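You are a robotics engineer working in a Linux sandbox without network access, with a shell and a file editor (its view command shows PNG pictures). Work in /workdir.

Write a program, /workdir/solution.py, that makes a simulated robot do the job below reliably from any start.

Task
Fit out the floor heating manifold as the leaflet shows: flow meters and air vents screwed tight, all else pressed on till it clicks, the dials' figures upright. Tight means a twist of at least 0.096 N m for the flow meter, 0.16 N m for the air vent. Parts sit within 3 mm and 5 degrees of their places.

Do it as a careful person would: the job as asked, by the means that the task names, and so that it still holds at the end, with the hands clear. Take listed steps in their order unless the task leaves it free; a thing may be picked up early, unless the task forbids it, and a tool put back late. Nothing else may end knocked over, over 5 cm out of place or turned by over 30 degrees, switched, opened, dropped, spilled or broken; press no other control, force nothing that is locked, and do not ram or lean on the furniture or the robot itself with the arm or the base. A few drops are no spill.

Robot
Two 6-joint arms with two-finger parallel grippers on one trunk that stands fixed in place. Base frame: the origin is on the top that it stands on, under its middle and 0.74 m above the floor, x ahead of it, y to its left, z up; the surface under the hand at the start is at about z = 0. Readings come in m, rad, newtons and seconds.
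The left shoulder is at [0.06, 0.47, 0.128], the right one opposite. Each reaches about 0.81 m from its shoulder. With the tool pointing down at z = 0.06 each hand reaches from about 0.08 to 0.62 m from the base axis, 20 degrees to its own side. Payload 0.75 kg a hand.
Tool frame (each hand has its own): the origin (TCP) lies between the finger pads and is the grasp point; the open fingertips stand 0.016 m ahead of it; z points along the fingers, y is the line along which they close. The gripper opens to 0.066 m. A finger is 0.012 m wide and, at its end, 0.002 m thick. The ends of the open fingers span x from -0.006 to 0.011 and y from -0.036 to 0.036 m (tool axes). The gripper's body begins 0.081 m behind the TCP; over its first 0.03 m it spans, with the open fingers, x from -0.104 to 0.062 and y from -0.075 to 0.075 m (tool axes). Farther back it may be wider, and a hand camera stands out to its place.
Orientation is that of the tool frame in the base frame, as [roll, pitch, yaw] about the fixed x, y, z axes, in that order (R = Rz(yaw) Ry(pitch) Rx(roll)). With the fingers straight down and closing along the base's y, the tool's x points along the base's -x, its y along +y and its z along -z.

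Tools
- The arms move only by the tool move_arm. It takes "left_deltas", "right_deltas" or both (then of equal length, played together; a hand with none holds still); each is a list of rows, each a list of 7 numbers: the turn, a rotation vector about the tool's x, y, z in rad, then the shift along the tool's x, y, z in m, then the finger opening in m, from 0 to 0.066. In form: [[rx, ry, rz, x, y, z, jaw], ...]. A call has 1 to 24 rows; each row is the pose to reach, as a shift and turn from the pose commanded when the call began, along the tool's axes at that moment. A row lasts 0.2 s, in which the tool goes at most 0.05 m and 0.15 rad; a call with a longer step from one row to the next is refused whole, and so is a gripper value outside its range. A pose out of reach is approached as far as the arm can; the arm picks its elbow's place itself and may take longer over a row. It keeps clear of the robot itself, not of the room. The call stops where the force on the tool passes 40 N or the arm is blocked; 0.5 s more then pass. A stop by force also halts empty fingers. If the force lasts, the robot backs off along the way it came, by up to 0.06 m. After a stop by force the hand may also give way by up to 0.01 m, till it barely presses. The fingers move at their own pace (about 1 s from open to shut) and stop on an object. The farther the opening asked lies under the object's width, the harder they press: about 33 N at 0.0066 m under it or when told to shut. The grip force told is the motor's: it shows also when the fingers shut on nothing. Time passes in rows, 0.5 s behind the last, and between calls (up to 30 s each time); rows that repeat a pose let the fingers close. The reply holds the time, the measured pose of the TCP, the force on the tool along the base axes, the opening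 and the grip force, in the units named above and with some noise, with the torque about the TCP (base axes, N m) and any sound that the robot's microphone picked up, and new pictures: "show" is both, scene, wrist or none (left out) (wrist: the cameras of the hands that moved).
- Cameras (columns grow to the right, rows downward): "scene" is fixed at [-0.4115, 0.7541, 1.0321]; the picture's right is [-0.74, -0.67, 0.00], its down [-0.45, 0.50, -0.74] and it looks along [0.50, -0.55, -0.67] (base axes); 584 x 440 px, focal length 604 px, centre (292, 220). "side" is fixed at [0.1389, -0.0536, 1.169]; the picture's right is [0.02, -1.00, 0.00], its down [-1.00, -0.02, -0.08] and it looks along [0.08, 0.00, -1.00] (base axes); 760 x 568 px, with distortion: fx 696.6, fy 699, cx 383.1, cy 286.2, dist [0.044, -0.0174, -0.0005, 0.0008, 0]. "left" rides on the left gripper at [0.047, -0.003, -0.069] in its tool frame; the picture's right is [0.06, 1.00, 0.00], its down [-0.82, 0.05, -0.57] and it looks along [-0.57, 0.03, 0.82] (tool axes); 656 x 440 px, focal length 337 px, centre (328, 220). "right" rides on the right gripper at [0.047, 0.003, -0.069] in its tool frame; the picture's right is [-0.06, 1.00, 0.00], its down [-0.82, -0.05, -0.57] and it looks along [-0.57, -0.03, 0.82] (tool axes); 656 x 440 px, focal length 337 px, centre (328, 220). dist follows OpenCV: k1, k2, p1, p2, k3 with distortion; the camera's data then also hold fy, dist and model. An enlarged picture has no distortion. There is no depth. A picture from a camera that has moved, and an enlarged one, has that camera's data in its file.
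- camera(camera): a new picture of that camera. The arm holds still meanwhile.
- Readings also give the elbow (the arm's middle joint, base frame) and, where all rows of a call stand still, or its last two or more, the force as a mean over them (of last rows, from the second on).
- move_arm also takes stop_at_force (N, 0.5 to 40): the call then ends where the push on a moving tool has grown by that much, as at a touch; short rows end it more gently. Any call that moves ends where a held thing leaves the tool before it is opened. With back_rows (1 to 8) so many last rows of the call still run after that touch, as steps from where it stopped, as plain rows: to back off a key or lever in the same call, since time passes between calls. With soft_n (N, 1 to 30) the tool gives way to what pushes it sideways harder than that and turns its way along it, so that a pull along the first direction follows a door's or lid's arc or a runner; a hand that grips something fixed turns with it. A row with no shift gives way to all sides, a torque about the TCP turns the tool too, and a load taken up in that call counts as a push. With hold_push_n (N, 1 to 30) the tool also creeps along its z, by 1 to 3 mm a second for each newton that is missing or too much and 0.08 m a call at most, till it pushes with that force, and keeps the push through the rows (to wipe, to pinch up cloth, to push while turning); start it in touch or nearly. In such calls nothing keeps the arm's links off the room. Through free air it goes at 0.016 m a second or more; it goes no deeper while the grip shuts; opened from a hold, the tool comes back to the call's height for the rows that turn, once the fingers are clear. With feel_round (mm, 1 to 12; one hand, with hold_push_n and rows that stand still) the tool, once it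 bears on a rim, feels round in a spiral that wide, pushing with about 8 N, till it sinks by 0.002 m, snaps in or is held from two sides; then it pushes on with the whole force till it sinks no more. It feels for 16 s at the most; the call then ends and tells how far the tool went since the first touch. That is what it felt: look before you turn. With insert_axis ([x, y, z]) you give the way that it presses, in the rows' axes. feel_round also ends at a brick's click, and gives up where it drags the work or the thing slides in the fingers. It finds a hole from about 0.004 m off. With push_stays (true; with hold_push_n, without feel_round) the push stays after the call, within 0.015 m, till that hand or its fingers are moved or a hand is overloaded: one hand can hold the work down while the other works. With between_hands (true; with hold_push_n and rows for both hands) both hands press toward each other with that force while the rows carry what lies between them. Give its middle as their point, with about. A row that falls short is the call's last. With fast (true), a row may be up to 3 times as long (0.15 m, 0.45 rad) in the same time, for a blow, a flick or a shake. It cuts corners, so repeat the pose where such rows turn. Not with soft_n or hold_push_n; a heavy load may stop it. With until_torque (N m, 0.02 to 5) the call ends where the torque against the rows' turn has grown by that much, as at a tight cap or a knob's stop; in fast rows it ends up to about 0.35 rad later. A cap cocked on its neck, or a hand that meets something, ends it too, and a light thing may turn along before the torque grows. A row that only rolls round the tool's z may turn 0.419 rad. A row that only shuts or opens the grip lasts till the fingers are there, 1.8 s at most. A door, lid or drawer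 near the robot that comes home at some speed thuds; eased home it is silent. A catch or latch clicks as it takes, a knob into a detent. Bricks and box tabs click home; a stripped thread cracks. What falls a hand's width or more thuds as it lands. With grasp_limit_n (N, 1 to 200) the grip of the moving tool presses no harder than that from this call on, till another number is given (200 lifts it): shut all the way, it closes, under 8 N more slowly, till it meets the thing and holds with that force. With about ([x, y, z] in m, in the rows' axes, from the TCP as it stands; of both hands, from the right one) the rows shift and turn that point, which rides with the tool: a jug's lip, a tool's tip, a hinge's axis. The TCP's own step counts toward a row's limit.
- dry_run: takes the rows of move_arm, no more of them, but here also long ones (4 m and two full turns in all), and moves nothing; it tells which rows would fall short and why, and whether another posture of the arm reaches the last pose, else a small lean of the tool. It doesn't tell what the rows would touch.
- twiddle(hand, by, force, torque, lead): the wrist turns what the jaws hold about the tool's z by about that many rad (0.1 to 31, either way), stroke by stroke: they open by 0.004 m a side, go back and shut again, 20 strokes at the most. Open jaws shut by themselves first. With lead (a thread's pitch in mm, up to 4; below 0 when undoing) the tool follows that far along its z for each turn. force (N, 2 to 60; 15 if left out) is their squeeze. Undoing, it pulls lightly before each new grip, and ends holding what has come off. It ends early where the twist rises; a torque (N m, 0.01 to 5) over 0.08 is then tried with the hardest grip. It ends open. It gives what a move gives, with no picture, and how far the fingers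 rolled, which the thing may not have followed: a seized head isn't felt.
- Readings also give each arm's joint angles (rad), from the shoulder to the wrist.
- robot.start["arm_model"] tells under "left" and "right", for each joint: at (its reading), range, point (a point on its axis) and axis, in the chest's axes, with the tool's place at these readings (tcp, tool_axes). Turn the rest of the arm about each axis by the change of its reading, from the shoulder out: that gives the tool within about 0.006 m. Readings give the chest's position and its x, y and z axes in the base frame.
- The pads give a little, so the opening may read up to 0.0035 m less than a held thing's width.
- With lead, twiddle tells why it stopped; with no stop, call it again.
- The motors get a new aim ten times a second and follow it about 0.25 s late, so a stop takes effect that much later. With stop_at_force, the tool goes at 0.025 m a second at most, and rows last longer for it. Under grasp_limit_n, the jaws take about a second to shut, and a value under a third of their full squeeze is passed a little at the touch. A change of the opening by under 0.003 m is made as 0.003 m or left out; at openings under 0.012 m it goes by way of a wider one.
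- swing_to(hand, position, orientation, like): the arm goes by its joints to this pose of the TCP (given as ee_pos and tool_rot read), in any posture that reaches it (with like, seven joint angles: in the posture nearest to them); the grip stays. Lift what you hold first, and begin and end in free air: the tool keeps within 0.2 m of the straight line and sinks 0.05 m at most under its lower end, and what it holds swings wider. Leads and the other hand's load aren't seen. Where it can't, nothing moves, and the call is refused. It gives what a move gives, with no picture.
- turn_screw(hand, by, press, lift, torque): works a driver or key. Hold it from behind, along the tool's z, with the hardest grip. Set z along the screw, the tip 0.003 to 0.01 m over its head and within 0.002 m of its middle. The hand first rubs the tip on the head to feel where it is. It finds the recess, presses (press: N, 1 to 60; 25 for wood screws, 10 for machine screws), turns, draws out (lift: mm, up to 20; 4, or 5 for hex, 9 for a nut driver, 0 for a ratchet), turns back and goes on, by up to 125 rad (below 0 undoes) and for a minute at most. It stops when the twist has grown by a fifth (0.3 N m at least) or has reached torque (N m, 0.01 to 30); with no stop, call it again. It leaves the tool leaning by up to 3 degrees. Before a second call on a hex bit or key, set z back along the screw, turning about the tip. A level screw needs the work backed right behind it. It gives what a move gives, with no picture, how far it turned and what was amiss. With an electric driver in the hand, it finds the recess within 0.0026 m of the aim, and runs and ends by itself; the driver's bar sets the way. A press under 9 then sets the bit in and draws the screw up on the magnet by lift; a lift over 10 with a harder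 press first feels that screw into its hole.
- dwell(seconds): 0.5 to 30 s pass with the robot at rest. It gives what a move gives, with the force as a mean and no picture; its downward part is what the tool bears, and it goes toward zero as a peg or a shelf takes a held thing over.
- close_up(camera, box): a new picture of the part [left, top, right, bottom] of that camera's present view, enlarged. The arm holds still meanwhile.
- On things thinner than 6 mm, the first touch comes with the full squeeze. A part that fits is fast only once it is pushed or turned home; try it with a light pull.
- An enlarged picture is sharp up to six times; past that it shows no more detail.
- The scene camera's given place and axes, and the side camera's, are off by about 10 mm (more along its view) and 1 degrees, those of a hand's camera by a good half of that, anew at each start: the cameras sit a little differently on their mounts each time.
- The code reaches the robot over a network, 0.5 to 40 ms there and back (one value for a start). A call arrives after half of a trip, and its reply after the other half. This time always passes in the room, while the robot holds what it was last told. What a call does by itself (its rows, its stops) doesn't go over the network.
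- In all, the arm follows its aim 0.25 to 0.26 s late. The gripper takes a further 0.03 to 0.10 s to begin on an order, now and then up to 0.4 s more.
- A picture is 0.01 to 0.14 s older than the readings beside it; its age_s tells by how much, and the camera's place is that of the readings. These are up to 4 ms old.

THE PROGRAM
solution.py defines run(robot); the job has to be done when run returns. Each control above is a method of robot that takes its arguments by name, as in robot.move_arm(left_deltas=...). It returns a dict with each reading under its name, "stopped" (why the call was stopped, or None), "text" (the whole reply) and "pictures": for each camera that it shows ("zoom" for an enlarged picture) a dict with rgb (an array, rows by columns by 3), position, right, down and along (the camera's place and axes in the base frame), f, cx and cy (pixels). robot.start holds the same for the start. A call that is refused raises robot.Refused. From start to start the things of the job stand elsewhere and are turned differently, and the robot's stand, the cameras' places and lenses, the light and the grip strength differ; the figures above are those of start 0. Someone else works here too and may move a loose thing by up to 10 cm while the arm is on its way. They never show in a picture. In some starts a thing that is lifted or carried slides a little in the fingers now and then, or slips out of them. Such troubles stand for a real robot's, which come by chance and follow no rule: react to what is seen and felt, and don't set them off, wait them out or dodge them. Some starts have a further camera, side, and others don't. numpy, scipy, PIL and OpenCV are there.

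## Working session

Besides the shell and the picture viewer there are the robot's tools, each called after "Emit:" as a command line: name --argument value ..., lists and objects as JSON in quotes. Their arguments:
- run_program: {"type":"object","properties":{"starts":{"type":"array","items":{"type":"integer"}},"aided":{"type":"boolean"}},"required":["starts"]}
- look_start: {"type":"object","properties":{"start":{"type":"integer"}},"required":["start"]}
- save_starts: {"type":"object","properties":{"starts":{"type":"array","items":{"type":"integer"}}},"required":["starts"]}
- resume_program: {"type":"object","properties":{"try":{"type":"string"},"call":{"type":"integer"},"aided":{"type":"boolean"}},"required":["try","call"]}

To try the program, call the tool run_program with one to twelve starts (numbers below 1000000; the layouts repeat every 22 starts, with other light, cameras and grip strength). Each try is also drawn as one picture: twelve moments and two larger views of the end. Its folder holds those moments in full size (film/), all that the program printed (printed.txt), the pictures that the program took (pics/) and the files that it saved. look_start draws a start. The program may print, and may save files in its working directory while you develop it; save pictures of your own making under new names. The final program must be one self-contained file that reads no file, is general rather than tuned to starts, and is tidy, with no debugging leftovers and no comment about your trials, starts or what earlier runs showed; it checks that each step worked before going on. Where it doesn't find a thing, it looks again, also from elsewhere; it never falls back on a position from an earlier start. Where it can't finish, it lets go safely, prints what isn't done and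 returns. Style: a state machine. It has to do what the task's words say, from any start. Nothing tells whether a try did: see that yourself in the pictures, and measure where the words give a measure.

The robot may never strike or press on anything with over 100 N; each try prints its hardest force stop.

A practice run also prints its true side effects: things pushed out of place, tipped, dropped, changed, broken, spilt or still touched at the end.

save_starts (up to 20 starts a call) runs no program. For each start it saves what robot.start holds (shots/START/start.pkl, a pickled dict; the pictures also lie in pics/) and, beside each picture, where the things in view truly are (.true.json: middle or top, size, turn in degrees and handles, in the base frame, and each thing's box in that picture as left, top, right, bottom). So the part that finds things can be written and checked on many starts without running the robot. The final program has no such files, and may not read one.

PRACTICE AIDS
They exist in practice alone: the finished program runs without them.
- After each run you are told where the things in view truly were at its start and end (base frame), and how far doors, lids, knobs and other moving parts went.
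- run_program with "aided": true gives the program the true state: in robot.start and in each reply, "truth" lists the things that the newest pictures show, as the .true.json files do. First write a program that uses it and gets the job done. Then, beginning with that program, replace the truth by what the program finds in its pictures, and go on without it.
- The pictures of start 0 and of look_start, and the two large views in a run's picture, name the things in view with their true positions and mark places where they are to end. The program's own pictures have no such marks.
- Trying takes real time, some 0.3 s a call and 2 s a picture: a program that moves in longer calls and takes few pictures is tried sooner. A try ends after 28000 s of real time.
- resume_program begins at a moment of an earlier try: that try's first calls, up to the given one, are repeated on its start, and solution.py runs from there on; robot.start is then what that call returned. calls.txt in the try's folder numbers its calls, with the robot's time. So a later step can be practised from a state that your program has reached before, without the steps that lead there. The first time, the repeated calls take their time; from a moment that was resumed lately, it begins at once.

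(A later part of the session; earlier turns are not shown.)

Emit:
run_program --starts '[16,17,18,19,20,21,62,94,100]' --aided true

```text
start 16: the program ran to its end; ended at 144 s after 53 calls; force stops 0; side effects: none; picture: runs/022_start16/film.png
truly, at the start (base frame, m): flow meter middle [0.451, 0.186, 0.011], turned -98.0 degrees; locking collar middle [0.116, -0.031, 0.008], turned -101.0 degrees; adapter ring middle [0.074, -0.319, 0.006], turned 125.0 degrees; valve actuator middle [0.233, -0.341, 0.026], turned 80.0 degrees; flow meter middle [0.384, -0.065, 0.011], turned 86.0 degrees; locking collar middle [0.516, -0.321, 0.008], turned -2.0 degrees; adapter ring middle [0.489, -0.422, 0.006], turned 80.0 degrees; valve actuator middle [0.412, -0.266, 0.026], turned 47.0 degrees; flow meter middle [0.472, 0.379, 0.011], turned 72.0 degrees; locking collar middle [0.261, -0.538, 0.008], turned 45.0 degrees; adapter ring middle [0.327, -0.277, 0.006], turned 139.0 degrees; valve actuator middle [0.416, -0.174, 0.026], turned -146.0 degrees; flow meter middle [0.375, 0.169, 0.011], turned 14.0 degrees; locking collar middle [0.44, 0.004, 0.008], turned 61.0 degrees; adapter ring middle [0.397, -0.354, 0.006], turned 17.0 degrees; valve actuator middle [0.094, -0.172, 0.026], turned -122.0 degrees
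truly, at the end (base frame, m): flow meter middle [0.451, 0.186, 0.011], turned -98.0 degrees; locking collar middle [0.116, -0.031, 0.008], turned -101.0 degrees; adapter ring middle [0.074, -0.319, 0.006], turned 125.0 degrees; valve actuator middle [0.233, -0.341, 0.026], turned 80.0 degrees; flow meter middle [0.384, -0.065, 0.011], turned 86.0 degrees; locking collar middle [0.516, -0.321, 0.008], turned -2.0 degrees; adapter ring middle [0.489, -0.422, 0.006], turned 80.0 degrees; valve actuator middle [0.412, -0.266, 0.026], turned 47.0 degrees; flow meter middle [0.472, 0.379, 0.011], turned 72.0 degrees; locking collar middle [0.261, -0.538, 0.008], turned 45.0 degrees; adapter ring middle [0.327, -0.277, 0.006], turned 139.0 degrees; valve actuator middle [0.416, -0.174, 0.026], turned -146.0 degrees; flow meter middle [0.375, 0.169, 0.011], turned 14.0 degrees; locking collar middle [0.44, 0.004, 0.008], turned 61.0 degrees; adapter ring middle [0.397, -0.354, 0.006], turned 17.0 degrees; valve actuator middle [0.094, -0.172, 0.026], turned -122.0 degrees

start 17: the program ran to its end; ended at 98 s after 42 calls; force stops 0; side effects: none; picture: runs/022_start17/film.png
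truly, at the start (base frame, m): flow meter middle [0.28, 0.248, 0.011], turned 53.0 degrees; locking collar middle [0.503, -0.021, 0.008], turned 42.0 degrees; adapter ring middle [0.22, -0.259, 0.006], turned -98.0 degrees; valve actuator middle [0.194, -0.437, 0.026], turned 41.0 degrees; flow meter middle [0.459, 0.208, 0.011], turned -76.0 degrees; locking collar middle [0.472, -0.154, 0.008], turned -53.0 degrees; adapter ring middle [0.513, -0.373, 0.006], turned 66.0 degrees; valve actuator middle [0.125, -0.298, 0.026], turned -152.0 degrees; flow meter middle [0.496, 0.321, 0.011], turned 51.0 degrees; locking collar middle [0.425, -0.265, 0.008], turned 96.0 degrees; adapter ring middle [0.138, 0.012, 0.006], turned -98.0 degrees; valve actuator middle [0.352, -0.342, 0.026], turned 52.0 degrees; flow meter middle [0.2, 0.408, 0.011], turned 52.0 degrees; locking collar middle [0.147, -0.188, 0.008], turned -165.0 degrees; adapter ring middle [0.375, -0.421, 0.006], turned 100.0 degrees; valve actuator middle [0.442, -0.4, 0.026], turned 148.0 degrees
truly, at the end (base frame, m): flow meter middle [0.28, 0.248, 0.011], turned 53.0 degrees; locking collar middle [0.503, -0.021, 0.008], turned 42.0 degrees; adapter ring middle [0.22, -0.259, 0.006], turned -98.0 degrees; valve actuator middle [0.194, -0.437, 0.026], turned 41.0 degrees; flow meter middle [0.459, 0.208, 0.011], turned -76.0 degrees; locking collar middle [0.472, -0.154, 0.008], turned -53.0 degrees; adapter ring middle [0.513, -0.373, 0.006], turned 66.0 degrees; valve actuator middle [0.125, -0.298, 0.026], turned -152.0 degrees; flow meter middle [0.496, 0.321, 0.011], turned 51.0 degrees; locking collar middle [0.425, -0.265, 0.008], turned 96.0 degrees; adapter ring middle [0.138, 0.012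, 0.006], turned -98.0 degrees; valve actuator middle [0.352, -0.342, 0.026], turned 52.0 degrees; flow meter middle [0.2, 0.408, 0.011], turned 52.0 degrees; locking collar middle [0.147, -0.188, 0.008], turned -165.0 degrees; adapter ring middle [0.375, -0.421, 0.006], turned 100.0 degrees; valve actuator middle [0.442, -0.4, 0.026], turned 148.0 degrees

start 18: the program ran to its end; ended at 112 s after 45 calls; force stops 0; side effects: none; picture: runs/022_start18/film.png
truly, at the start (base frame, m): flow meter middle [0.088, 0.029, 0.011], turned -123.0 degrees; locking collar middle [0.454, -0.599, 0.008], turned -166.0 degrees; adapter ring middle [0.264, -0.447, 0.006], turned 134.0 degrees; valve actuator middle [0.427, -0.335, 0.026], turned 49.0 degrees; flow meter middle [0.461, -0.065, 0.011], turned 17.0 degrees; locking collar middle [0.417, -0.449, 0.008], turned -37.0 degrees; adapter ring middle [0.182, -0.442, 0.006], turned -113.0 degrees; valve actuator middle [0.329, -0.594, 0.026], turned 176.0 degrees; flow meter middle [0.118, 0.129, 0.011], turned -70.0 degrees; locking collar middle [0.292, -0.373, 0.008], turned -90.0 degrees; adapter ring middle [0.038, -0.2, 0.006], turned 35.0 degrees; valve actuator middle [0.516, -0.441, 0.026], turned -43.0 degrees; flow meter middle [0.193, 0.096, 0.011], turned 110.0 degrees; locking collar middle [0.441, -0.154, 0.008], turned -176.0 degrees; adapter ring middle [0.334, -0.466, 0.006], turned 180.0 degrees; valve actuator middle [0.429, -0.218, 0.026], turned 135.0 degrees
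truly, at the end (base frame, m): flow meter middle [0.088, 0.029, 0.011], turned -123.0 degrees; locking collar middle [0.454, -0.599, 0.008], turned -166.0 degrees; adapter ring middle [0.264, -0.447, 0.006], turned 134.0 degrees; valve actuator middle [0.427, -0.335, 0.026], turned 49.0 degrees; flow meter middle [0.461, -0.065, 0.011], turned 17.0 degrees; locking collar middle [0.417, -0.449, 0.008], turned -37.0 degrees; adapter ring middle [0.182, -0.442, 0.006], turned -113.0 degrees; valve actuator middle [0.329, -0.594, 0.026], turned 176.0 degrees; flow meter middle [0.118, 0.129, 0.011], turned -70.0 degrees; locking collar middle [0.292, -0.373, 0.008], turned -90.0 degrees; adapter ring middle [0.038, -0.2, 0.006], turned 35.0 degrees; valve actuator middle [0.516, -0.441, 0.026], turned -43.0 degrees; flow meter middle [0.193, 0.096, 0.011], turned 110.0 degrees; locking collar middle [0.441, -0.154, 0.008], turned -176.0 degrees; adapter ring middle [0.334, -0.466, 0.006], turned 180.0 degrees; valve actuator middle [0.429, -0.218, 0.026], turned 135.0 degrees

start 19: the program ran to its end; ended at 74 s after 31 calls; force stops 0; side effects: none; picture: runs/022_start19/film.png
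truly, at the start (base frame, m): flow meter middle [0.205, 0.263, 0.011], turned 117.0 degrees; locking collar middle [0.669, -0.466, 0.008], turned -156.0 degrees; adapter ring middle [0.121, -0.225, 0.006], turned -60.0 degrees; valve actuator middle [0.298, -0.523, 0.026], turned -6.0 degrees; flow meter middle [0.189, 0.14, 0.011], turned 75.0 degrees; locking collar middle [0.518, -0.21, 0.008], turned -156.0 degrees; adapter ring middle [0.349, -0.35, 0.006], turned -60.0 degrees; valve actuator middle [0.479, -0.406, 0.026], turned 99.0 degrees; flow meter middle [0.271, 0.276, 0.011], turned 13.0 degrees; locking collar middle [0.572, -0.402, 0.008], turned 169.0 degrees; adapter ring middle [0.241, -0.587, 0.006], turned 28.0 degrees; valve actuator middle [0.645, -0.392, 0.026], turned 134.0 degrees; flow meter middle [0.194, 0.091, 0.011], turned -180.0 degrees; locking collar middle [0.524, -0.117, 0.008], turned 89.0 degrees; adapter ring middle [0.515, -0.272, 0.006], turned 23.0 degrees; valve actuator middle [0.392, -0.57, 0.026], turned -176.0 degrees
truly, at the end (base frame, m): flow meter middle [0.205, 0.263, 0.011], turned 117.0 degrees; locking collar middle [0.669, -0.466, 0.008], turned -156.0 degrees; adapter ring middle [0.121, -0.225, 0.006], turned -60.0 degrees; valve actuator middle [0.298, -0.523, 0.026], turned -6.0 degrees; flow meter middle [0.189, 0.14, 0.011], turned 75.0 degrees; locking collar middle [0.518, -0.21, 0.008], turned -156.0 degrees; adapter ring middle [0.349, -0.35, 0.006], turned -60.0 degrees; valve actuator middle [0.479, -0.406, 0.026], turned 99.0 degrees; flow meter middle [0.271, 0.276, 0.011], turned 13.0 degrees; locking collar middle [0.572, -0.402, 0.008], turned 169.0 degrees; adapter ring middle [0.241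, -0.587, 0.006], turned 28.0 degrees; valve actuator middle [0.645, -0.392, 0.026], turned 134.0 degrees; flow meter middle [0.194, 0.091, 0.011], turned -180.0 degrees; locking collar middle [0.524, -0.117, 0.008], turned 89.0 degrees; adapter ring middle [0.515, -0.272, 0.006], turned 23.0 degrees; valve actuator middle [0.392, -0.57, 0.026], turned -176.0 degrees

start 20: the program ran to its end; ended at 71 s after 29 calls; force stops 0; side effects: none; picture: runs/022_start20/film.png
truly, at the start (base frame, m): flow meter middle [0.23, 0.039, 0.011], turned -176.0 degrees; locking collar middle [0.205, -0.494, 0.008], turned 36.0 degrees; adapter ring middle [0.197, -0.592, 0.006], turned 114.0 degrees; valve actuator middle [0.187, -0.295, 0.026], turned -159.0 degrees; flow meter middle [0.182, 0.108, 0.011], turned 120.0 degrees; locking collar middle [0.318, -0.59, 0.008], turned -112.0 degrees; adapter ring middle [0.595, -0.476, 0.006], turned 101.0 degrees; valve actuator middle [0.423, -0.447, 0.026], turned -83.0 degrees; flow meter middle [0.432, 0.104, 0.011], turned 83.0 degrees; locking collar middle [0.463, -0.552, 0.008], turned 81.0 degrees; adapter ring middle [0.299, -0.495, 0.006], turned 64.0 degrees; valve actuator middle [0.515, -0.348, 0.026], turned -141.0 degrees; flow meter middle [0.549, 0.045, 0.011], turned -67.0 degrees; locking collar middle [0.197, -0.112, 0.008], turned -141.0 degrees; adapter ring middle [0.53, -0.208, 0.006], turned -28.0 degrees; valve actuator middle [0.436, -0.659, 0.026], turned 88.0 degrees
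truly, at the end (base frame, m): flow meter middle [0.23, 0.039, 0.011], turned -176.0 degrees; locking collar middle [0.205, -0.494, 0.008], turned 36.0 degrees; adapter ring middle [0.197, -0.592, 0.006], turned 114.0 degrees; valve actuator middle [0.187, -0.295, 0.026], turned -159.0 degrees; flow meter middle [0.182, 0.108, 0.011], turned 120.0 degrees; locking collar middle [0.318, -0.59, 0.008], turned -112.0 degrees; adapter ring middle [0.595, -0.476, 0.006], turned 101.0 degrees; valve actuator middle [0.423, -0.447, 0.026], turned -83.0 degrees; flow meter middle [0.432, 0.104, 0.011], turned 83.0 degrees; locking collar middle [0.463, -0.552, 0.008], turned 81.0 degrees; adapter ring middle [0.299, -0.495, 0.006], turned 64.0 degrees; valve actuator middle [0.515, -0.348, 0.026], turned -141.0 degrees; flow meter middle [0.549, 0.045, 0.011], turned -67.0 degrees; locking collar middle [0.197, -0.112, 0.008], turned -141.0 degrees; adapter ring middle [0.53, -0.208, 0.006], turned -28.0 degrees; valve actuator middle [0.436, -0.659, 0.026], turned 88.0 degrees

start 21: the program ran to its end; ended at 91 s after 39 calls; force stops 0; side effects: none; picture: runs/022_start21/film.png
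truly, at the start (base frame, m): flow meter middle [0.454, 0.098, 0.011], turned 168.0 degrees; locking collar middle [0.344, -0.463, 0.008], turned 0.0 degrees; adapter ring middle [0.108, -0.297, 0.006], turned -180.0 degrees; valve actuator middle [0.384, -0.396, 0.026], turned 171.0 degrees; flow meter middle [0.243, 0.298, 0.011], turned -4.0 degrees; locking collar middle [0.384, -0.564, 0.008], turned 89.0 degrees; adapter ring middle [0.219, -0.387, 0.006], turned 71.0 degrees; valve actuator middle [0.62, -0.51, 0.026], turned -55.0 degrees; flow meter middle [0.338, 0.283, 0.011], turned -176.0 degrees; locking collar middle [0.292, -0.384, 0.008], turned -74.0 degrees; adapter ring middle [0.203, -0.136, 0.006], turned -89.0 degrees; valve actuator middle [0.231, -0.534, 0.026], turned 151.0 degrees; flow meter middle [0.236, 0.148, 0.011], turned 135.0 degrees; locking collar middle [0.51, -0.117, 0.008], turned 106.0 degrees; adapter ring middle [0.463, -0.433, 0.006], turned -58.0 degrees; valve actuator middle [0.59, -0.401, 0.026], turned -116.0 degrees
truly, at the end (base frame, m): flow meter middle [0.454, 0.098, 0.011], turned 168.0 degrees; locking collar middle [0.344, -0.463, 0.008], turned 0.0 degrees; adapter ring middle [0.108, -0.297, 0.006], turned -180.0 degrees; valve actuator middle [0.384, -0.396, 0.026], turned 171.0 degrees; flow meter middle [0.243, 0.298, 0.011], turned -4.0 degrees; locking collar middle [0.384, -0.564, 0.008], turned 89.0 degrees; adapter ring middle [0.219, -0.387, 0.006], turned 71.0 degrees; valve actuator middle [0.62, -0.51, 0.026], turned -55.0 degrees; flow meter middle [0.338, 0.283, 0.011], turned -176.0 degrees; locking collar middle [0.292, -0.384, 0.008], turned -74.0 degrees; adapter ring middle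 [0.203, -0.136, 0.006], turned -89.0 degrees; valve actuator middle [0.231, -0.534, 0.026], turned 151.0 degrees; flow meter middle [0.236, 0.148, 0.011], turned 135.0 degrees; locking collar middle [0.51, -0.117, 0.008], turned 106.0 degrees; adapter ring middle [0.463, -0.433, 0.006], turned -58.0 degrees; valve actuator middle [0.59, -0.401, 0.026], turned -116.0 degrees

start 62: the program ran to its end; ended at 454 s after 472 calls; force stops 0; side effects: red dial is still touched; picture: runs/022_start62/film.png
truly, at the start (base frame, m): flow meter middle [0.088, 0.029, 0.011], turned -123.0 degrees; locking collar middle [0.454, -0.599, 0.008], turned -166.0 degrees; adapter ring middle [0.264, -0.447, 0.006], turned 134.0 degrees; valve actuator middle [0.427, -0.335, 0.026], turned 49.0 degrees; flow meter middle [0.461, -0.065, 0.011], turned 17.0 degrees; locking collar middle [0.417, -0.449, 0.008], turned -37.0 degrees; adapter ring middle [0.182, -0.442, 0.006], turned -113.0 degrees; valve actuator middle [0.329, -0.594, 0.026], turned 176.0 degrees; flow meter middle [0.118, 0.129, 0.011], turned -70.0 degrees; locking collar middle [0.292, -0.373, 0.008], turned -90.0 degrees; adapter ring middle [0.038, -0.2, 0.006], turned 35.0 degrees; valve actuator middle [0.516, -0.441, 0.026], turned -43.0 degrees; flow meter middle [0.193, 0.096, 0.011], turned 110.0 degrees; locking collar middle [0.441, -0.154, 0.008], turned -176.0 degrees; adapter ring middle [0.334, -0.466, 0.006], turned 180.0 degrees; valve actuator middle [0.429, -0.218, 0.026], turned 135.0 degrees
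truly, at the end (base frame, m): flow meter middle [0.088, 0.029, 0.011], turned -123.0 degrees; locking collar middle [0.454, -0.599, 0.008], turned -166.0 degrees; adapter ring middle [0.264, -0.447, 0.006], turned 134.0 degrees; valve actuator middle [0.427, -0.335, 0.026], turned 49.0 degrees; flow meter middle [0.461, -0.065, 0.011], turned 17.0 degrees; locking collar middle [0.417, -0.449, 0.008], turned -37.0 degrees; adapter ring middle [0.182, -0.442, 0.006], turned -113.0 degrees; valve actuator middle [0.329, -0.594, 0.026], turned 176.0 degrees; flow meter middle [0.118, 0.129, 0.011], turned -70.0 degrees; locking collar middle [0.292, -0.373, 0.008], turned -90.0 degrees; adapter ring middle [0.038, -0.2, 0.006], turned 35.0 degrees; valve actuator middle [0.516, -0.441, 0.026], turned -43.0 degrees; flow meter middle [0.193, 0.096, 0.011], turned 110.0 degrees; locking collar middle [0.441, -0.154, 0.008], turned -176.0 degrees; adapter ring middle [0.334, -0.466, 0.006], turned 180.0 degrees; valve actuator middle [0.429, -0.218, 0.026], turned 135.0 degrees

start 94: the program ran to its end; ended at 452 s after 386 calls; force stops 0; side effects: lock collar3 is still touched; picture: runs/022_start94/film.png
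truly, at the start (base frame, m): flow meter middle [0.198, 0.059, 0.011], turned -73.0 degrees; locking collar middle [0.196, -0.082, 0.008], turned -175.0 degrees; adapter ring middle [0.514, -0.287, 0.006], turned -108.0 degrees; valve actuator middle [0.315, -0.457, 0.026], turned 151.0 degrees; flow meter middle [0.28, 0.091, 0.011], turned -132.0 degrees; locking collar middle [0.239, -0.486, 0.008], turned -177.0 degrees; adapter ring middle [0.138, -0.24, 0.006], turned -70.0 degrees; valve actuator middle [0.41, -0.52, 0.026], turned 173.0 degrees; flow meter middle [0.502, -0.152, 0.011], turned 7.0 degrees; locking collar middle [0.479, -0.578, 0.008], turned 178.0 degrees; adapter ring middle [0.507, -0.35, 0.006], turned -32.0 degrees; valve actuator middle [0.189, -0.567, 0.026], turned 81.0 degrees; flow meter middle [0.527, 0.245, 0.011], turned 57.0 degrees; locking collar middle [0.592, -0.426, 0.008], turned -6.0 degrees; adapter ring middle [0.208, -0.375, 0.006], turned 25.0 degrees; valve actuator middle [0.408, -0.404, 0.026], turned 147.0 degrees
truly, at the end (base frame, m): flow meter middle [0.415, -0.145, 0.134], turned -20.0 degrees; locking collar middle [0.415, -0.095, 0.121], turned 159.0 degrees; adapter ring middle [0.514, -0.287, 0.006], turned -108.0 degrees; valve actuator middle [0.315, -0.457, 0.026], turned 151.0 degrees; flow meter middle [0.415, -0.095, 0.134], turned 136.0 degrees; locking collar middle [0.239, -0.486, 0.008], turned -177.0 degrees; adapter ring middle [0.138, -0.24, 0.006], turned -70.0 degrees; valve actuator middle [0.41, -0.52, 0.026], turned 173.0 degrees; flow meter middle [0.502, -0.152, 0.011], turned 7.0 degrees; locking collar middle [0.413, -0.143, 0.185], turned -122.0 degrees; adapter ring middle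 [0.507, -0.35, 0.006], turned -32.0 degrees; valve actuator middle [0.189, -0.567, 0.026], turned 81.0 degrees; flow meter middle [0.527, 0.245, 0.011], turned 57.0 degrees; locking collar middle [0.652, -0.431, 0.008], turned -1.0 degrees; adapter ring middle [0.208, -0.375, 0.006], turned 25.0 degrees; valve actuator middle [0.408, -0.404, 0.026], turned 147.0 degrees

start 100: the program ran to its end; ended at 452 s after 418 calls; force stops 0; side effects: flow meter3 is still touched; picture: runs/022_start100/film.png
truly, at the start (base frame, m): flow meter middle [0.442, 0.099, 0.011], turned -130.0 degrees; locking collar middle [0.386, -0.36, 0.008], turned 45.0 degrees; adapter ring middle [0.343, -0.487, 0.006], turned -96.0 degrees; valve actuator middle [0.162, -0.251, 0.026], turned 105.0 degrees; flow meter middle [0.168, 0.255, 0.011], turned 138.0 degrees; locking collar middle [0.493, -0.19, 0.008], turned 96.0 degrees; adapter ring middle [0.43, -0.423, 0.006], turned 72.0 degrees; valve actuator middle [0.354, -0.225, 0.026], turned -55.0 degrees; flow meter middle [0.369, 0.24, 0.011], turned 97.0 degrees; locking collar middle [0.481, -0.018, 0.008], turned 60.0 degrees; adapter ring middle [0.245, -0.297, 0.006], turned -50.0 degrees; valve actuator middle [0.192, -0.415, 0.026], turned 64.0 degrees; flow meter middle [0.162, 0.369, 0.011], turned 77.0 degrees; locking collar middle [0.288, -0.226, 0.008], turned 177.0 degrees; adapter ring middle [0.129, -0.01, 0.006], turned 18.0 degrees; valve actuator middle [0.469, -0.344, 0.026], turned 19.0 degrees
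truly, at the end (base frame, m): flow meter middle [0.365, 0.055, 0.134], turned -105.0 degrees; locking collar middle [0.386, -0.36, 0.008], turned 45.0 degrees; adapter ring middle [0.343, -0.487, 0.006], turned -96.0 degrees; valve actuator middle [0.162, -0.251, 0.026], turned 105.0 degrees; flow meter middle [0.363, 0.005, 0.123], turned -156.0 degrees; locking collar middle [0.493, -0.19, 0.008], turned 96.0 degrees; adapter ring middle [0.43, -0.423, 0.006], turned 72.0 degrees; valve actuator middle [0.354, -0.225, 0.026], turned -55.0 degrees; flow meter middle [0.368, 0.24, 0.045], turned 97.0 degrees; locking collar middle [0.481, -0.018, 0.008], turned 60.0 degrees; adapter ring middle [0.245, -0.297, 0.006], turned -50.0 degrees; valve actuator middle [0.192, -0.415, 0.026], turned 64.0 degrees; flow meter middle [0.162, 0.369, 0.011], turned 77.0 degrees; locking collar middle [0.288, -0.226, 0.008], turned 177.0 degrees; adapter ring middle [0.129, -0.01, 0.006], turned 18.0 degrees; valve actuator middle [0.469, -0.344, 0.026], turned 19.0 degrees
```

```bash
cd /workdir; ls; wc -l src/*; cat src/j_job.py
```

```text
__pycache__
ba0.py
cal.pkl
cal2.pkl
cam.py
colours.pkl
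dev.py
e1.py
ed.py
g.json
geo0.py
h_order.py
h_survey.py
h_x.py
harness.py
kin.py
leaflets.pkl
lib.py
mk.py
mont.py
mounts.pkl
off.py
pics
plot.py
rows11.pk
rows2.pk
runs
shots
solution.py
src
start0
t1.py
t10.py
t11.py
t12.py
t13.py
t14.py
t15.py
t16.py
t17.py
t18.py
t19.py
t2.py
t20.py
t21.py
t22.py
t23.py
t24.py
t25.py
t26.py
t27.py
t28.py
t29.py
t3.py
t30.py
t31.py
t32.py
t33.py
t34.py
t35.py
t36.py
t37.py
t38.py
t39.py
t4.py
t40.py
t41.py
t42.py
t5.py
t6.py
t7.py
t8.py
t9.py
truth1.pkl
v
views.pkl
x.py
zooms.pkl
   102 src/a_base.py
   227 src/b_shapes.py
    90 src/c_bench.py
   101 src/c_parts.py
   168 src/d_view.py
   227 src/d_xfind.py
   176 src/e_hand.py
   189 src/f_plan.py
   156 src/g_arm.py
   242 src/h_room.py
   144 src/i_choose.py
   367 src/j_job.py
  2189 total


# ---------------------------------------------------------------- the job

class State(enum.Enum):
    """Each state is the method of Job of the same name, which returns the next state."""
    LOCATE = "find the manifold and the leaflet"
    PLAN = "choose the next part"
    SEARCH = "look for a part that is missing"
    APPROACH = "bring the hand over the part"
    GRASP = "take the part"
    CARRY = "bring the part over its seat"
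    SET_DOWN = "lay the part on the table for another grip"
    INSERT = "put the part into its seat"
    PRESS = "press the part till it clicks"
    RELEASE = "let go and check the part in its seat"
    SCREW = "screw the part tight"
    RECOVER = "get clear after a mishap"
    FINISH = "let go, withdraw and report"
    END = "end"


MOST_STATES, MOST_TRIES, MOST_SEARCHES, MOST_MISHAPS = 900, 8, 30, 40
# Poses of the left tool from which to look at the manifold: x, y, z in mm, yaw and tilt in degrees.
FIRST_VIEWS = ((-125, 120, 280, -25, 5), (-20, 70, 210, -110, -20), (20, 150, 220, 10, 5), (-70, 140, 270, -40, 0),
               (-40, 230, 280, -70, 0), (-60, 30, 260, -50, -15), (-150, 40, 260, 0, 10))
# Offsets at which a part is tried on its seat: along the hand, where its camera judges worst, and sideways.
PECKS = np.array([(0, 0), (1.3, 0), (-1.3, 0), (0.6, 1.2), (-0.6, -1.2), (-0.6, 1.2), (0.6, -1.2), (2.6, 0), (-2.6, 0)]) * MM
MOST_PUSH = 36
THREAD_PITCH, TIGHT_MARGIN, WRIST_FRICTION = 1.6 * MM, 1.25, 0.04


class Job:
    def __init__(self, robot):
        self.room = Room(robot)
        self.arm = self.room.arms[0]
        self.pick = self.seat = self.spin = None
        self.spoilt = []
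        self.searches = self.mishaps = 0

    def run(self, state=State.LOCATE):
        for count in itertools.count():
            if state is State.END:
                return
            if count == MOST_STATES:
                state = State.FINISH
            state = self.step(state)

    def step(self, state):
        try:
            return getattr(self, state.name.lower())()
        except Mishap as mishap:
            print(f"Could not {state.value}: {mishap}.")
            self.mishaps += 1
            return State.RECOVER if self.mishaps < MOST_MISHAPS else State.FINISH

    # -- moves that several states use

    def go(self, arm, q, opening=None):
        """Takes an arm to a posture through free air."""
        held = self.room.held
        if not arm.in_step:
            arm.swing(arm.q)
        load = held and (held.pose(held.kind.shape.hull), 0)
        path = self.room.space(arm).route(q, max(arm.jaw, opening or 0), load)
        if path is None:
            raise Mishap("there is no clear way")
        arm.grip = opening or arm.grip
        arm.follow(path, spin=0.135 if held else 0.25)

    def travel(self, arm, q, opening=None):
        """The same, once the other arm is out of the way."""
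        for other in self.room.arms:
            if other is not arm and not other.at_rest:
                self.arm = other
                self.go(other, REST, JAW_OPEN)
        self.arm = arm
        self.go(arm, q, opening)

    def travel_to(self, arm, tool, opening=None):
        q = self.room.space(arm).posture(tool)
        if q is None:
            raise Mishap("a pose is out of reach")
        self.travel(arm, q, opening)

    def look_from(self, arm, q):
        self.travel(arm, q, JAW_OPEN)
        return self.room.look(arm)

    def check_hold(self, kind):
        if not self.arm.holds(kind):
            raise Mishap(f"the {kind.name} is not in the grip")

    def look_at_held(self):
        """Checks the hold and finds the part in the fingers. Tells whether it was seen."""
        self.check_hold(self.room.held.kind)
        view = self.room.look(self.arm)
        seen = self.room.sight_held(self.arm, view)
        if seen and self.room.held.kind in DIALS:
            upright = read_dial(view, self.arm.tool @ self.room.held.pose)
            self.room.held.read = upright is not None
            if upright:
                self.room.held.pose = self.arm.tool.inv @ upright
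        return seen

    def tool_for(self, height, offset=0):
        """The tool's pose that has the held part upright over its seat at this height."""
        return self.seat.at(height, self.spin).shifted(offset) @ self.room.held.pose.inv

    @property
    def held_end(self):
        return (self.arm.tool @ self.room.held.pose).p

    def let_go(self, kind):
        self.arm.relax()
        self.room.held = None
        self.arm.set_grip(kind.width + PLAY)
        self.arm.line(backed(self.arm.tool, STAND_OFF))

    # -- the states

    def locate(self):
        room, views = self.room, []
        for arm in room.arms[::-1]:
            side, anchored = SIDE[arm.hand], 0
            for x, y, z, yaw, tilt in FIRST_VIEWS:
                tool = Pose(np.array([x, y * side, z]) * MM, about_z(yaw * side * DEG) @ DOWN @ about_y(tilt * DEG))
                if anchored < 3 and (q := room.space(arm).nearest_posture(tool)) is not None:
                    view = self.look_from(arm, q)
                    anchored += view.anchored
                    views += [(arm, view)] * view.anchored
            if anchored < 2:
                print("The manifold was not found.")
                return State.FINISH
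        room.leaflet = find_leaflet([view for _, view in views])[0]
        room.wonder()
        for arm, view in views:
            room.scan(arm, view)
        return State.PLAN

    def plan(self):
        seats = [seat for seat in self.room.seats if not seat.done]
        if not seats or any(seat.tries >= MOST_TRIES for seat in seats):
            return State.FINISH
        seats = [seat for seat in seats if seat.torque or not seat.filled]
        if not seats:
            return State.FINISH
        if filled := [seat for seat in seats if seat.filled]:
            self.seat = filled[0]
            return State.SCREW
        self.pick = Chooser(self.room, seats[0].kind, self.spoilt).choose()
        return State.APPROACH if self.pick else State.SEARCH

    def search(self):
        room = self.room
        self.searches += 1
        if self.searches > MOST_SEARCHES:
            return State.FINISH
        if self.searches == 1:
            kind = next(seat.kind for seat in room.seats if not seat.done)
            for part in room.loose:
                if part.kind is kind:
                    part.doubt = 10 * MM
                    room.wonder(part.middle)
        if room.interest.sum() < 15:
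            room.wonder()
        if vantage := room.next_vantage():
            room.scan(vantage[0], self.look_from(*vantage))
        return State.PLAN

    def approach(self):
        room, pick = self.room, self.pick
        arm, part, planned = pick.arm, pick.part, pick.tool
        self.travel_to(arm, backed(planned, STAND_OFF), part.kind.width + 2 * PLAY)
        view = room.look(arm)
        part.doubt = max(part.doubt, 3 * MM)
        room.scan(arm, view)
        if part not in room.loose:
            return State.PLAN
        if part.kind in DIALS and not part.read and (upright := read_dial(view, part.pose)):
            part.pose, part.read = upright, True
            return State.PLAN
        rating = Chooser(room, part.kind).rate_pick(arm, part, pick.grip, pick.spin, -math.inf)
        shift = planned.twist_to(pick.tool)
        if norm(shift[3:]) > 12 * MM or norm(shift[:3]) > 0.4 or rating < min(0, pick.score - 1.5 * MM):
            return State.PLAN
        return State.GRASP

    def grasp(self):
        room, pick = self.room, self.pick
        arm, part = pick.arm, pick.part
        self.spoilt.append(dataclasses.replace(pick, part=dataclasses.replace(part)))
        if room.space(arm, part).rate([pick.tool], arm.jaw) < GOOD:
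            arm.grip = part.kind.width + PLAY
        arm.line(backed(pick.tool, 16 * MM))
        found = room.finder(arm, room.look(arm)).again(part)
        if not found:
            arm.line(backed(arm.tool, STAND_OFF - 16 * MM))
            room.lose(part)
            return State.PLAN
        part.pose = found.pose
        arm.line(backed(pick.tool, 14 * MM), within=1 * MM)
        arm.line(pick.tool, step=6 * MM)
        room.loose.remove(part)
        room.held = Part(part.kind, arm.tool.inv @ part.pose, read=part.read)
        room.held.pose.p[1] -= room.held.middle[1]
        room.taken = dataclasses.replace(room.held, doubt=(10 if part.propped else 2) * MM)
        arm.set_grip(0)
        self.check_hold(part.kind)
        arm.line(arm.tool.shifted(0.035 * Z))
        self.searches = 0
        if not self.look_at_held():
            return State.SET_DOWN
        self.spoilt.pop()
        return State.CARRY

    def carry(self):
        held, arm = self.room.held, self.arm
        if held.kind in DIALS and not held.read:
            return State.SET_DOWN
        spins = (0.0,) if held.read else tuple(SPINS)
        _, self.spin, self.seat = Chooser(self.room, held.kind).seat_for(arm, held.pose.inv, spins)
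        if self.seat is None:
            return State.SET_DOWN
        self.travel_to(arm, self.tool_for(self.seat.mouth + HOVER))
        return State.INSERT if self.look_at_held() else State.SET_DOWN

    def set_down(self):
        room, arm, held = self.room, self.arm, self.room.held
        chooser = Chooser(room, held.kind)
        staged = chooser.stage(arm, held.pose.inv) or chooser.stage(arm, held.pose.inv, anywhere=True)
        if not staged:
            return State.FINISH
        laid, tool = staged
        self.travel_to(arm, tool.shifted(0.035 * Z))
        end = tool @ held.pose
        self.look_at_held()
        tool = end @ room.held.pose.inv
        arm.line(tool.shifted(8 * MM * Z))
        arm.line(tool.shifted(-1.5 * MM * Z), step=4 * MM)
        self.let_go(held.kind)
        laid.doubt = 10 * MM
        room.loose.append(laid)
        room.scan(arm, room.look(arm))
        return State.PLAN

    def sink(self, offset, rim, floor):
        """Lowers the part past the rim till it bears on something. Gives the height at which it stops."""
        for height in np.arange(rim - 3.5 * MM, floor - 1.5 * MM, -3 * MM):
            self.arm.line(self.tool_for(height, offset), step=4 * MM)
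            if self.held_end[2] - height > 2.6 * MM or self.arm.clicked:
                break
        return self.held_end[2]

    def hover(self, offset, rim):
        self.arm.line(self.tool_for(rim + 3 * MM, offset), within=0.5 * MM)

    def insert(self):
        seat, arm = self.seat, self.arm
        seat.tries += 1
        arm.clicked = False
        if seat.mouth > seat.gate:
            arm.line(self.tool_for(seat.mouth + 3 * MM), within=1.2 * MM)
            arm.line(self.tool_for(seat.gate + 8 * MM), step=12 * MM)
        arm.line(self.tool_for(seat.gate + 4 * MM), within=1 * MM)
        if self.look_at_held():
            across, rim = unit(arm.tool.R[:, 1] * (1, 1, 0)), seat.gate
            if seat.torque:
                self.hover(5 * MM * across, rim + 1 * MM)
                rim = self.sink(5 * MM * across, rim, rim - 8 * MM)
                arm.line(arm.tool.shifted(3 * MM * Z))
            for along, sideways in PECKS:
                offset = along * np.cross(Z, across) + sideways * across
                self.hover(offset, rim)
                if self.sink(offset, rim, rim - seat.gate + seat.home) < rim - 3.3 * MM:
                    return State.RELEASE if seat.torque else State.PRESS
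                arm.line(arm.tool.shifted(3 * MM * Z))
        arm.line(self.tool_for(seat.mouth + HOVER))
        return State.INSERT if seat.tries % 2 else State.SET_DOWN

    def press(self):
        arm, force = self.arm, 14
        offset = (self.held_end - self.seat.spot) * (1, 1, 0)
        for _ in range(12):
            if arm.clicked:
                break
            arm.press(self.tool_for(self.held_end[2], offset), self.held_end, force)
            force += min(12, 1.2 * (MOST_PUSH - norm(arm.force)))
        return State.RELEASE

    def release(self):
        room, arm, seat = self.room, self.arm, self.seat
        self.let_go(seat.kind)
        seat.filled, seat.done = True, arm.clicked and not seat.torque
        pose = room.sight_seated(arm, room.look(arm), seat, seat.entered if seat.torque else seat.home)
        if not pose:
            seat.filled = seat.done = False
            room.wonder(seat.spot)
        return State.PLAN

    def stroke(self, strokes, point, turned):
        """Grips the part in its seat and turns it once. Gives the angle turned and the twist at its end."""
        arm, path = self.arm, strokes.path
        arm.set_grip(0)
        self.check_hold(self.seat.kind)
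        start, done = arm.q, 0
        while done < len(path) - 1:
            count = min(9 if turned + done * SPINS[1] < 1.7 * TURN else 5, len(path) - 1 - done)
            arm.follow(arm.q + path[done + 1:done + count + 1] - path[done], spin=strokes.spin, **arm.bearing_down(point, 3))
            done += count
            if arm.twist > TIGHT_MARGIN * self.seat.torque + WRIST_FRICTION:
                break
        twist = arm.twist
        arm.relax()
        arm.set_grip(self.seat.kind.width + 1.5 * PLAY)
        return done, twist

    def screw(self):
        room, seat = self.room, self.seat
        seat.tries += 1
        opening, point = seat.kind.width + 1.5 * PLAY, seat.at(seat.entered + 38 * MM).p
        strokes = max((room.space(arm, seat).strokes(point, opening) for arm in room.arms), key=lambda option: option.value)
        arm = strokes.arm
        if not strokes.postures:
            return State.FINISH
        self.travel_to(arm, backed(strokes.tools[0], STAND_OFF), opening)
        pose = room.sight_seated(arm, room.look(arm), seat, seat.entered)
        turned = 0
        while turned < 6 * TURN and not seat.done:
            first = strokes.tools[0].shifted(-np.clip(THREAD_PITCH * (turned / TURN - 0.5), 0, seat.entered - seat.home) * Z)
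            if norm((first.p - arm.tool.p) * (1, 1, 0.4)) > 1.3 * MM:
                arm.line(first, within=1 * MM)
            done, twist = self.stroke(strokes, point, turned)
            turned += done * SPINS[1]
            seat.done = turned > 1.7 * TURN and twist > TIGHT_MARGIN * seat.torque + WRIST_FRICTION
            if not seat.done:
                arm.follow(arm.q + strokes.path[done - 1::-1] - strokes.path[done], spin=max(strokes.spin, 0.25))
        arm.line(backed(arm.tool, STAND_OFF))
        pose = room.sight_seated(arm, room.look(arm), seat, seat.home)
        return State.PLAN

    def recover(self):
        room, arm, held = self.room, self.arm, self.room.held
        if held and arm.holds(held.kind):
            arm.line(arm.tool.shifted(0.025 * Z))
            self.look_at_held()
            return State.CARRY
        room.held = None
        if held:
            room.wonder((arm.tool @ held.pose).p)
        if arm.grip == 0:
            arm.set_grip(max(arm.jaw, held.kind.width if held else 0) + PLAY)
        arm.line(backed(arm.tool, 0.03))
        room.scan(arm, room.look(arm))
        return State.PLAN

    def finish(self):
        for arm in self.room.arms:
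            if not arm.at_rest:
                self.go(arm, REST, JAW_OPEN)
        undone = [seat.name for seat in self.room.seats if not seat.done]
        print("Not done: " + ", ".join(undone) if undone else "The manifold is fitted out.")
        return State.END


def run(robot):
    Job(robot).run()
```

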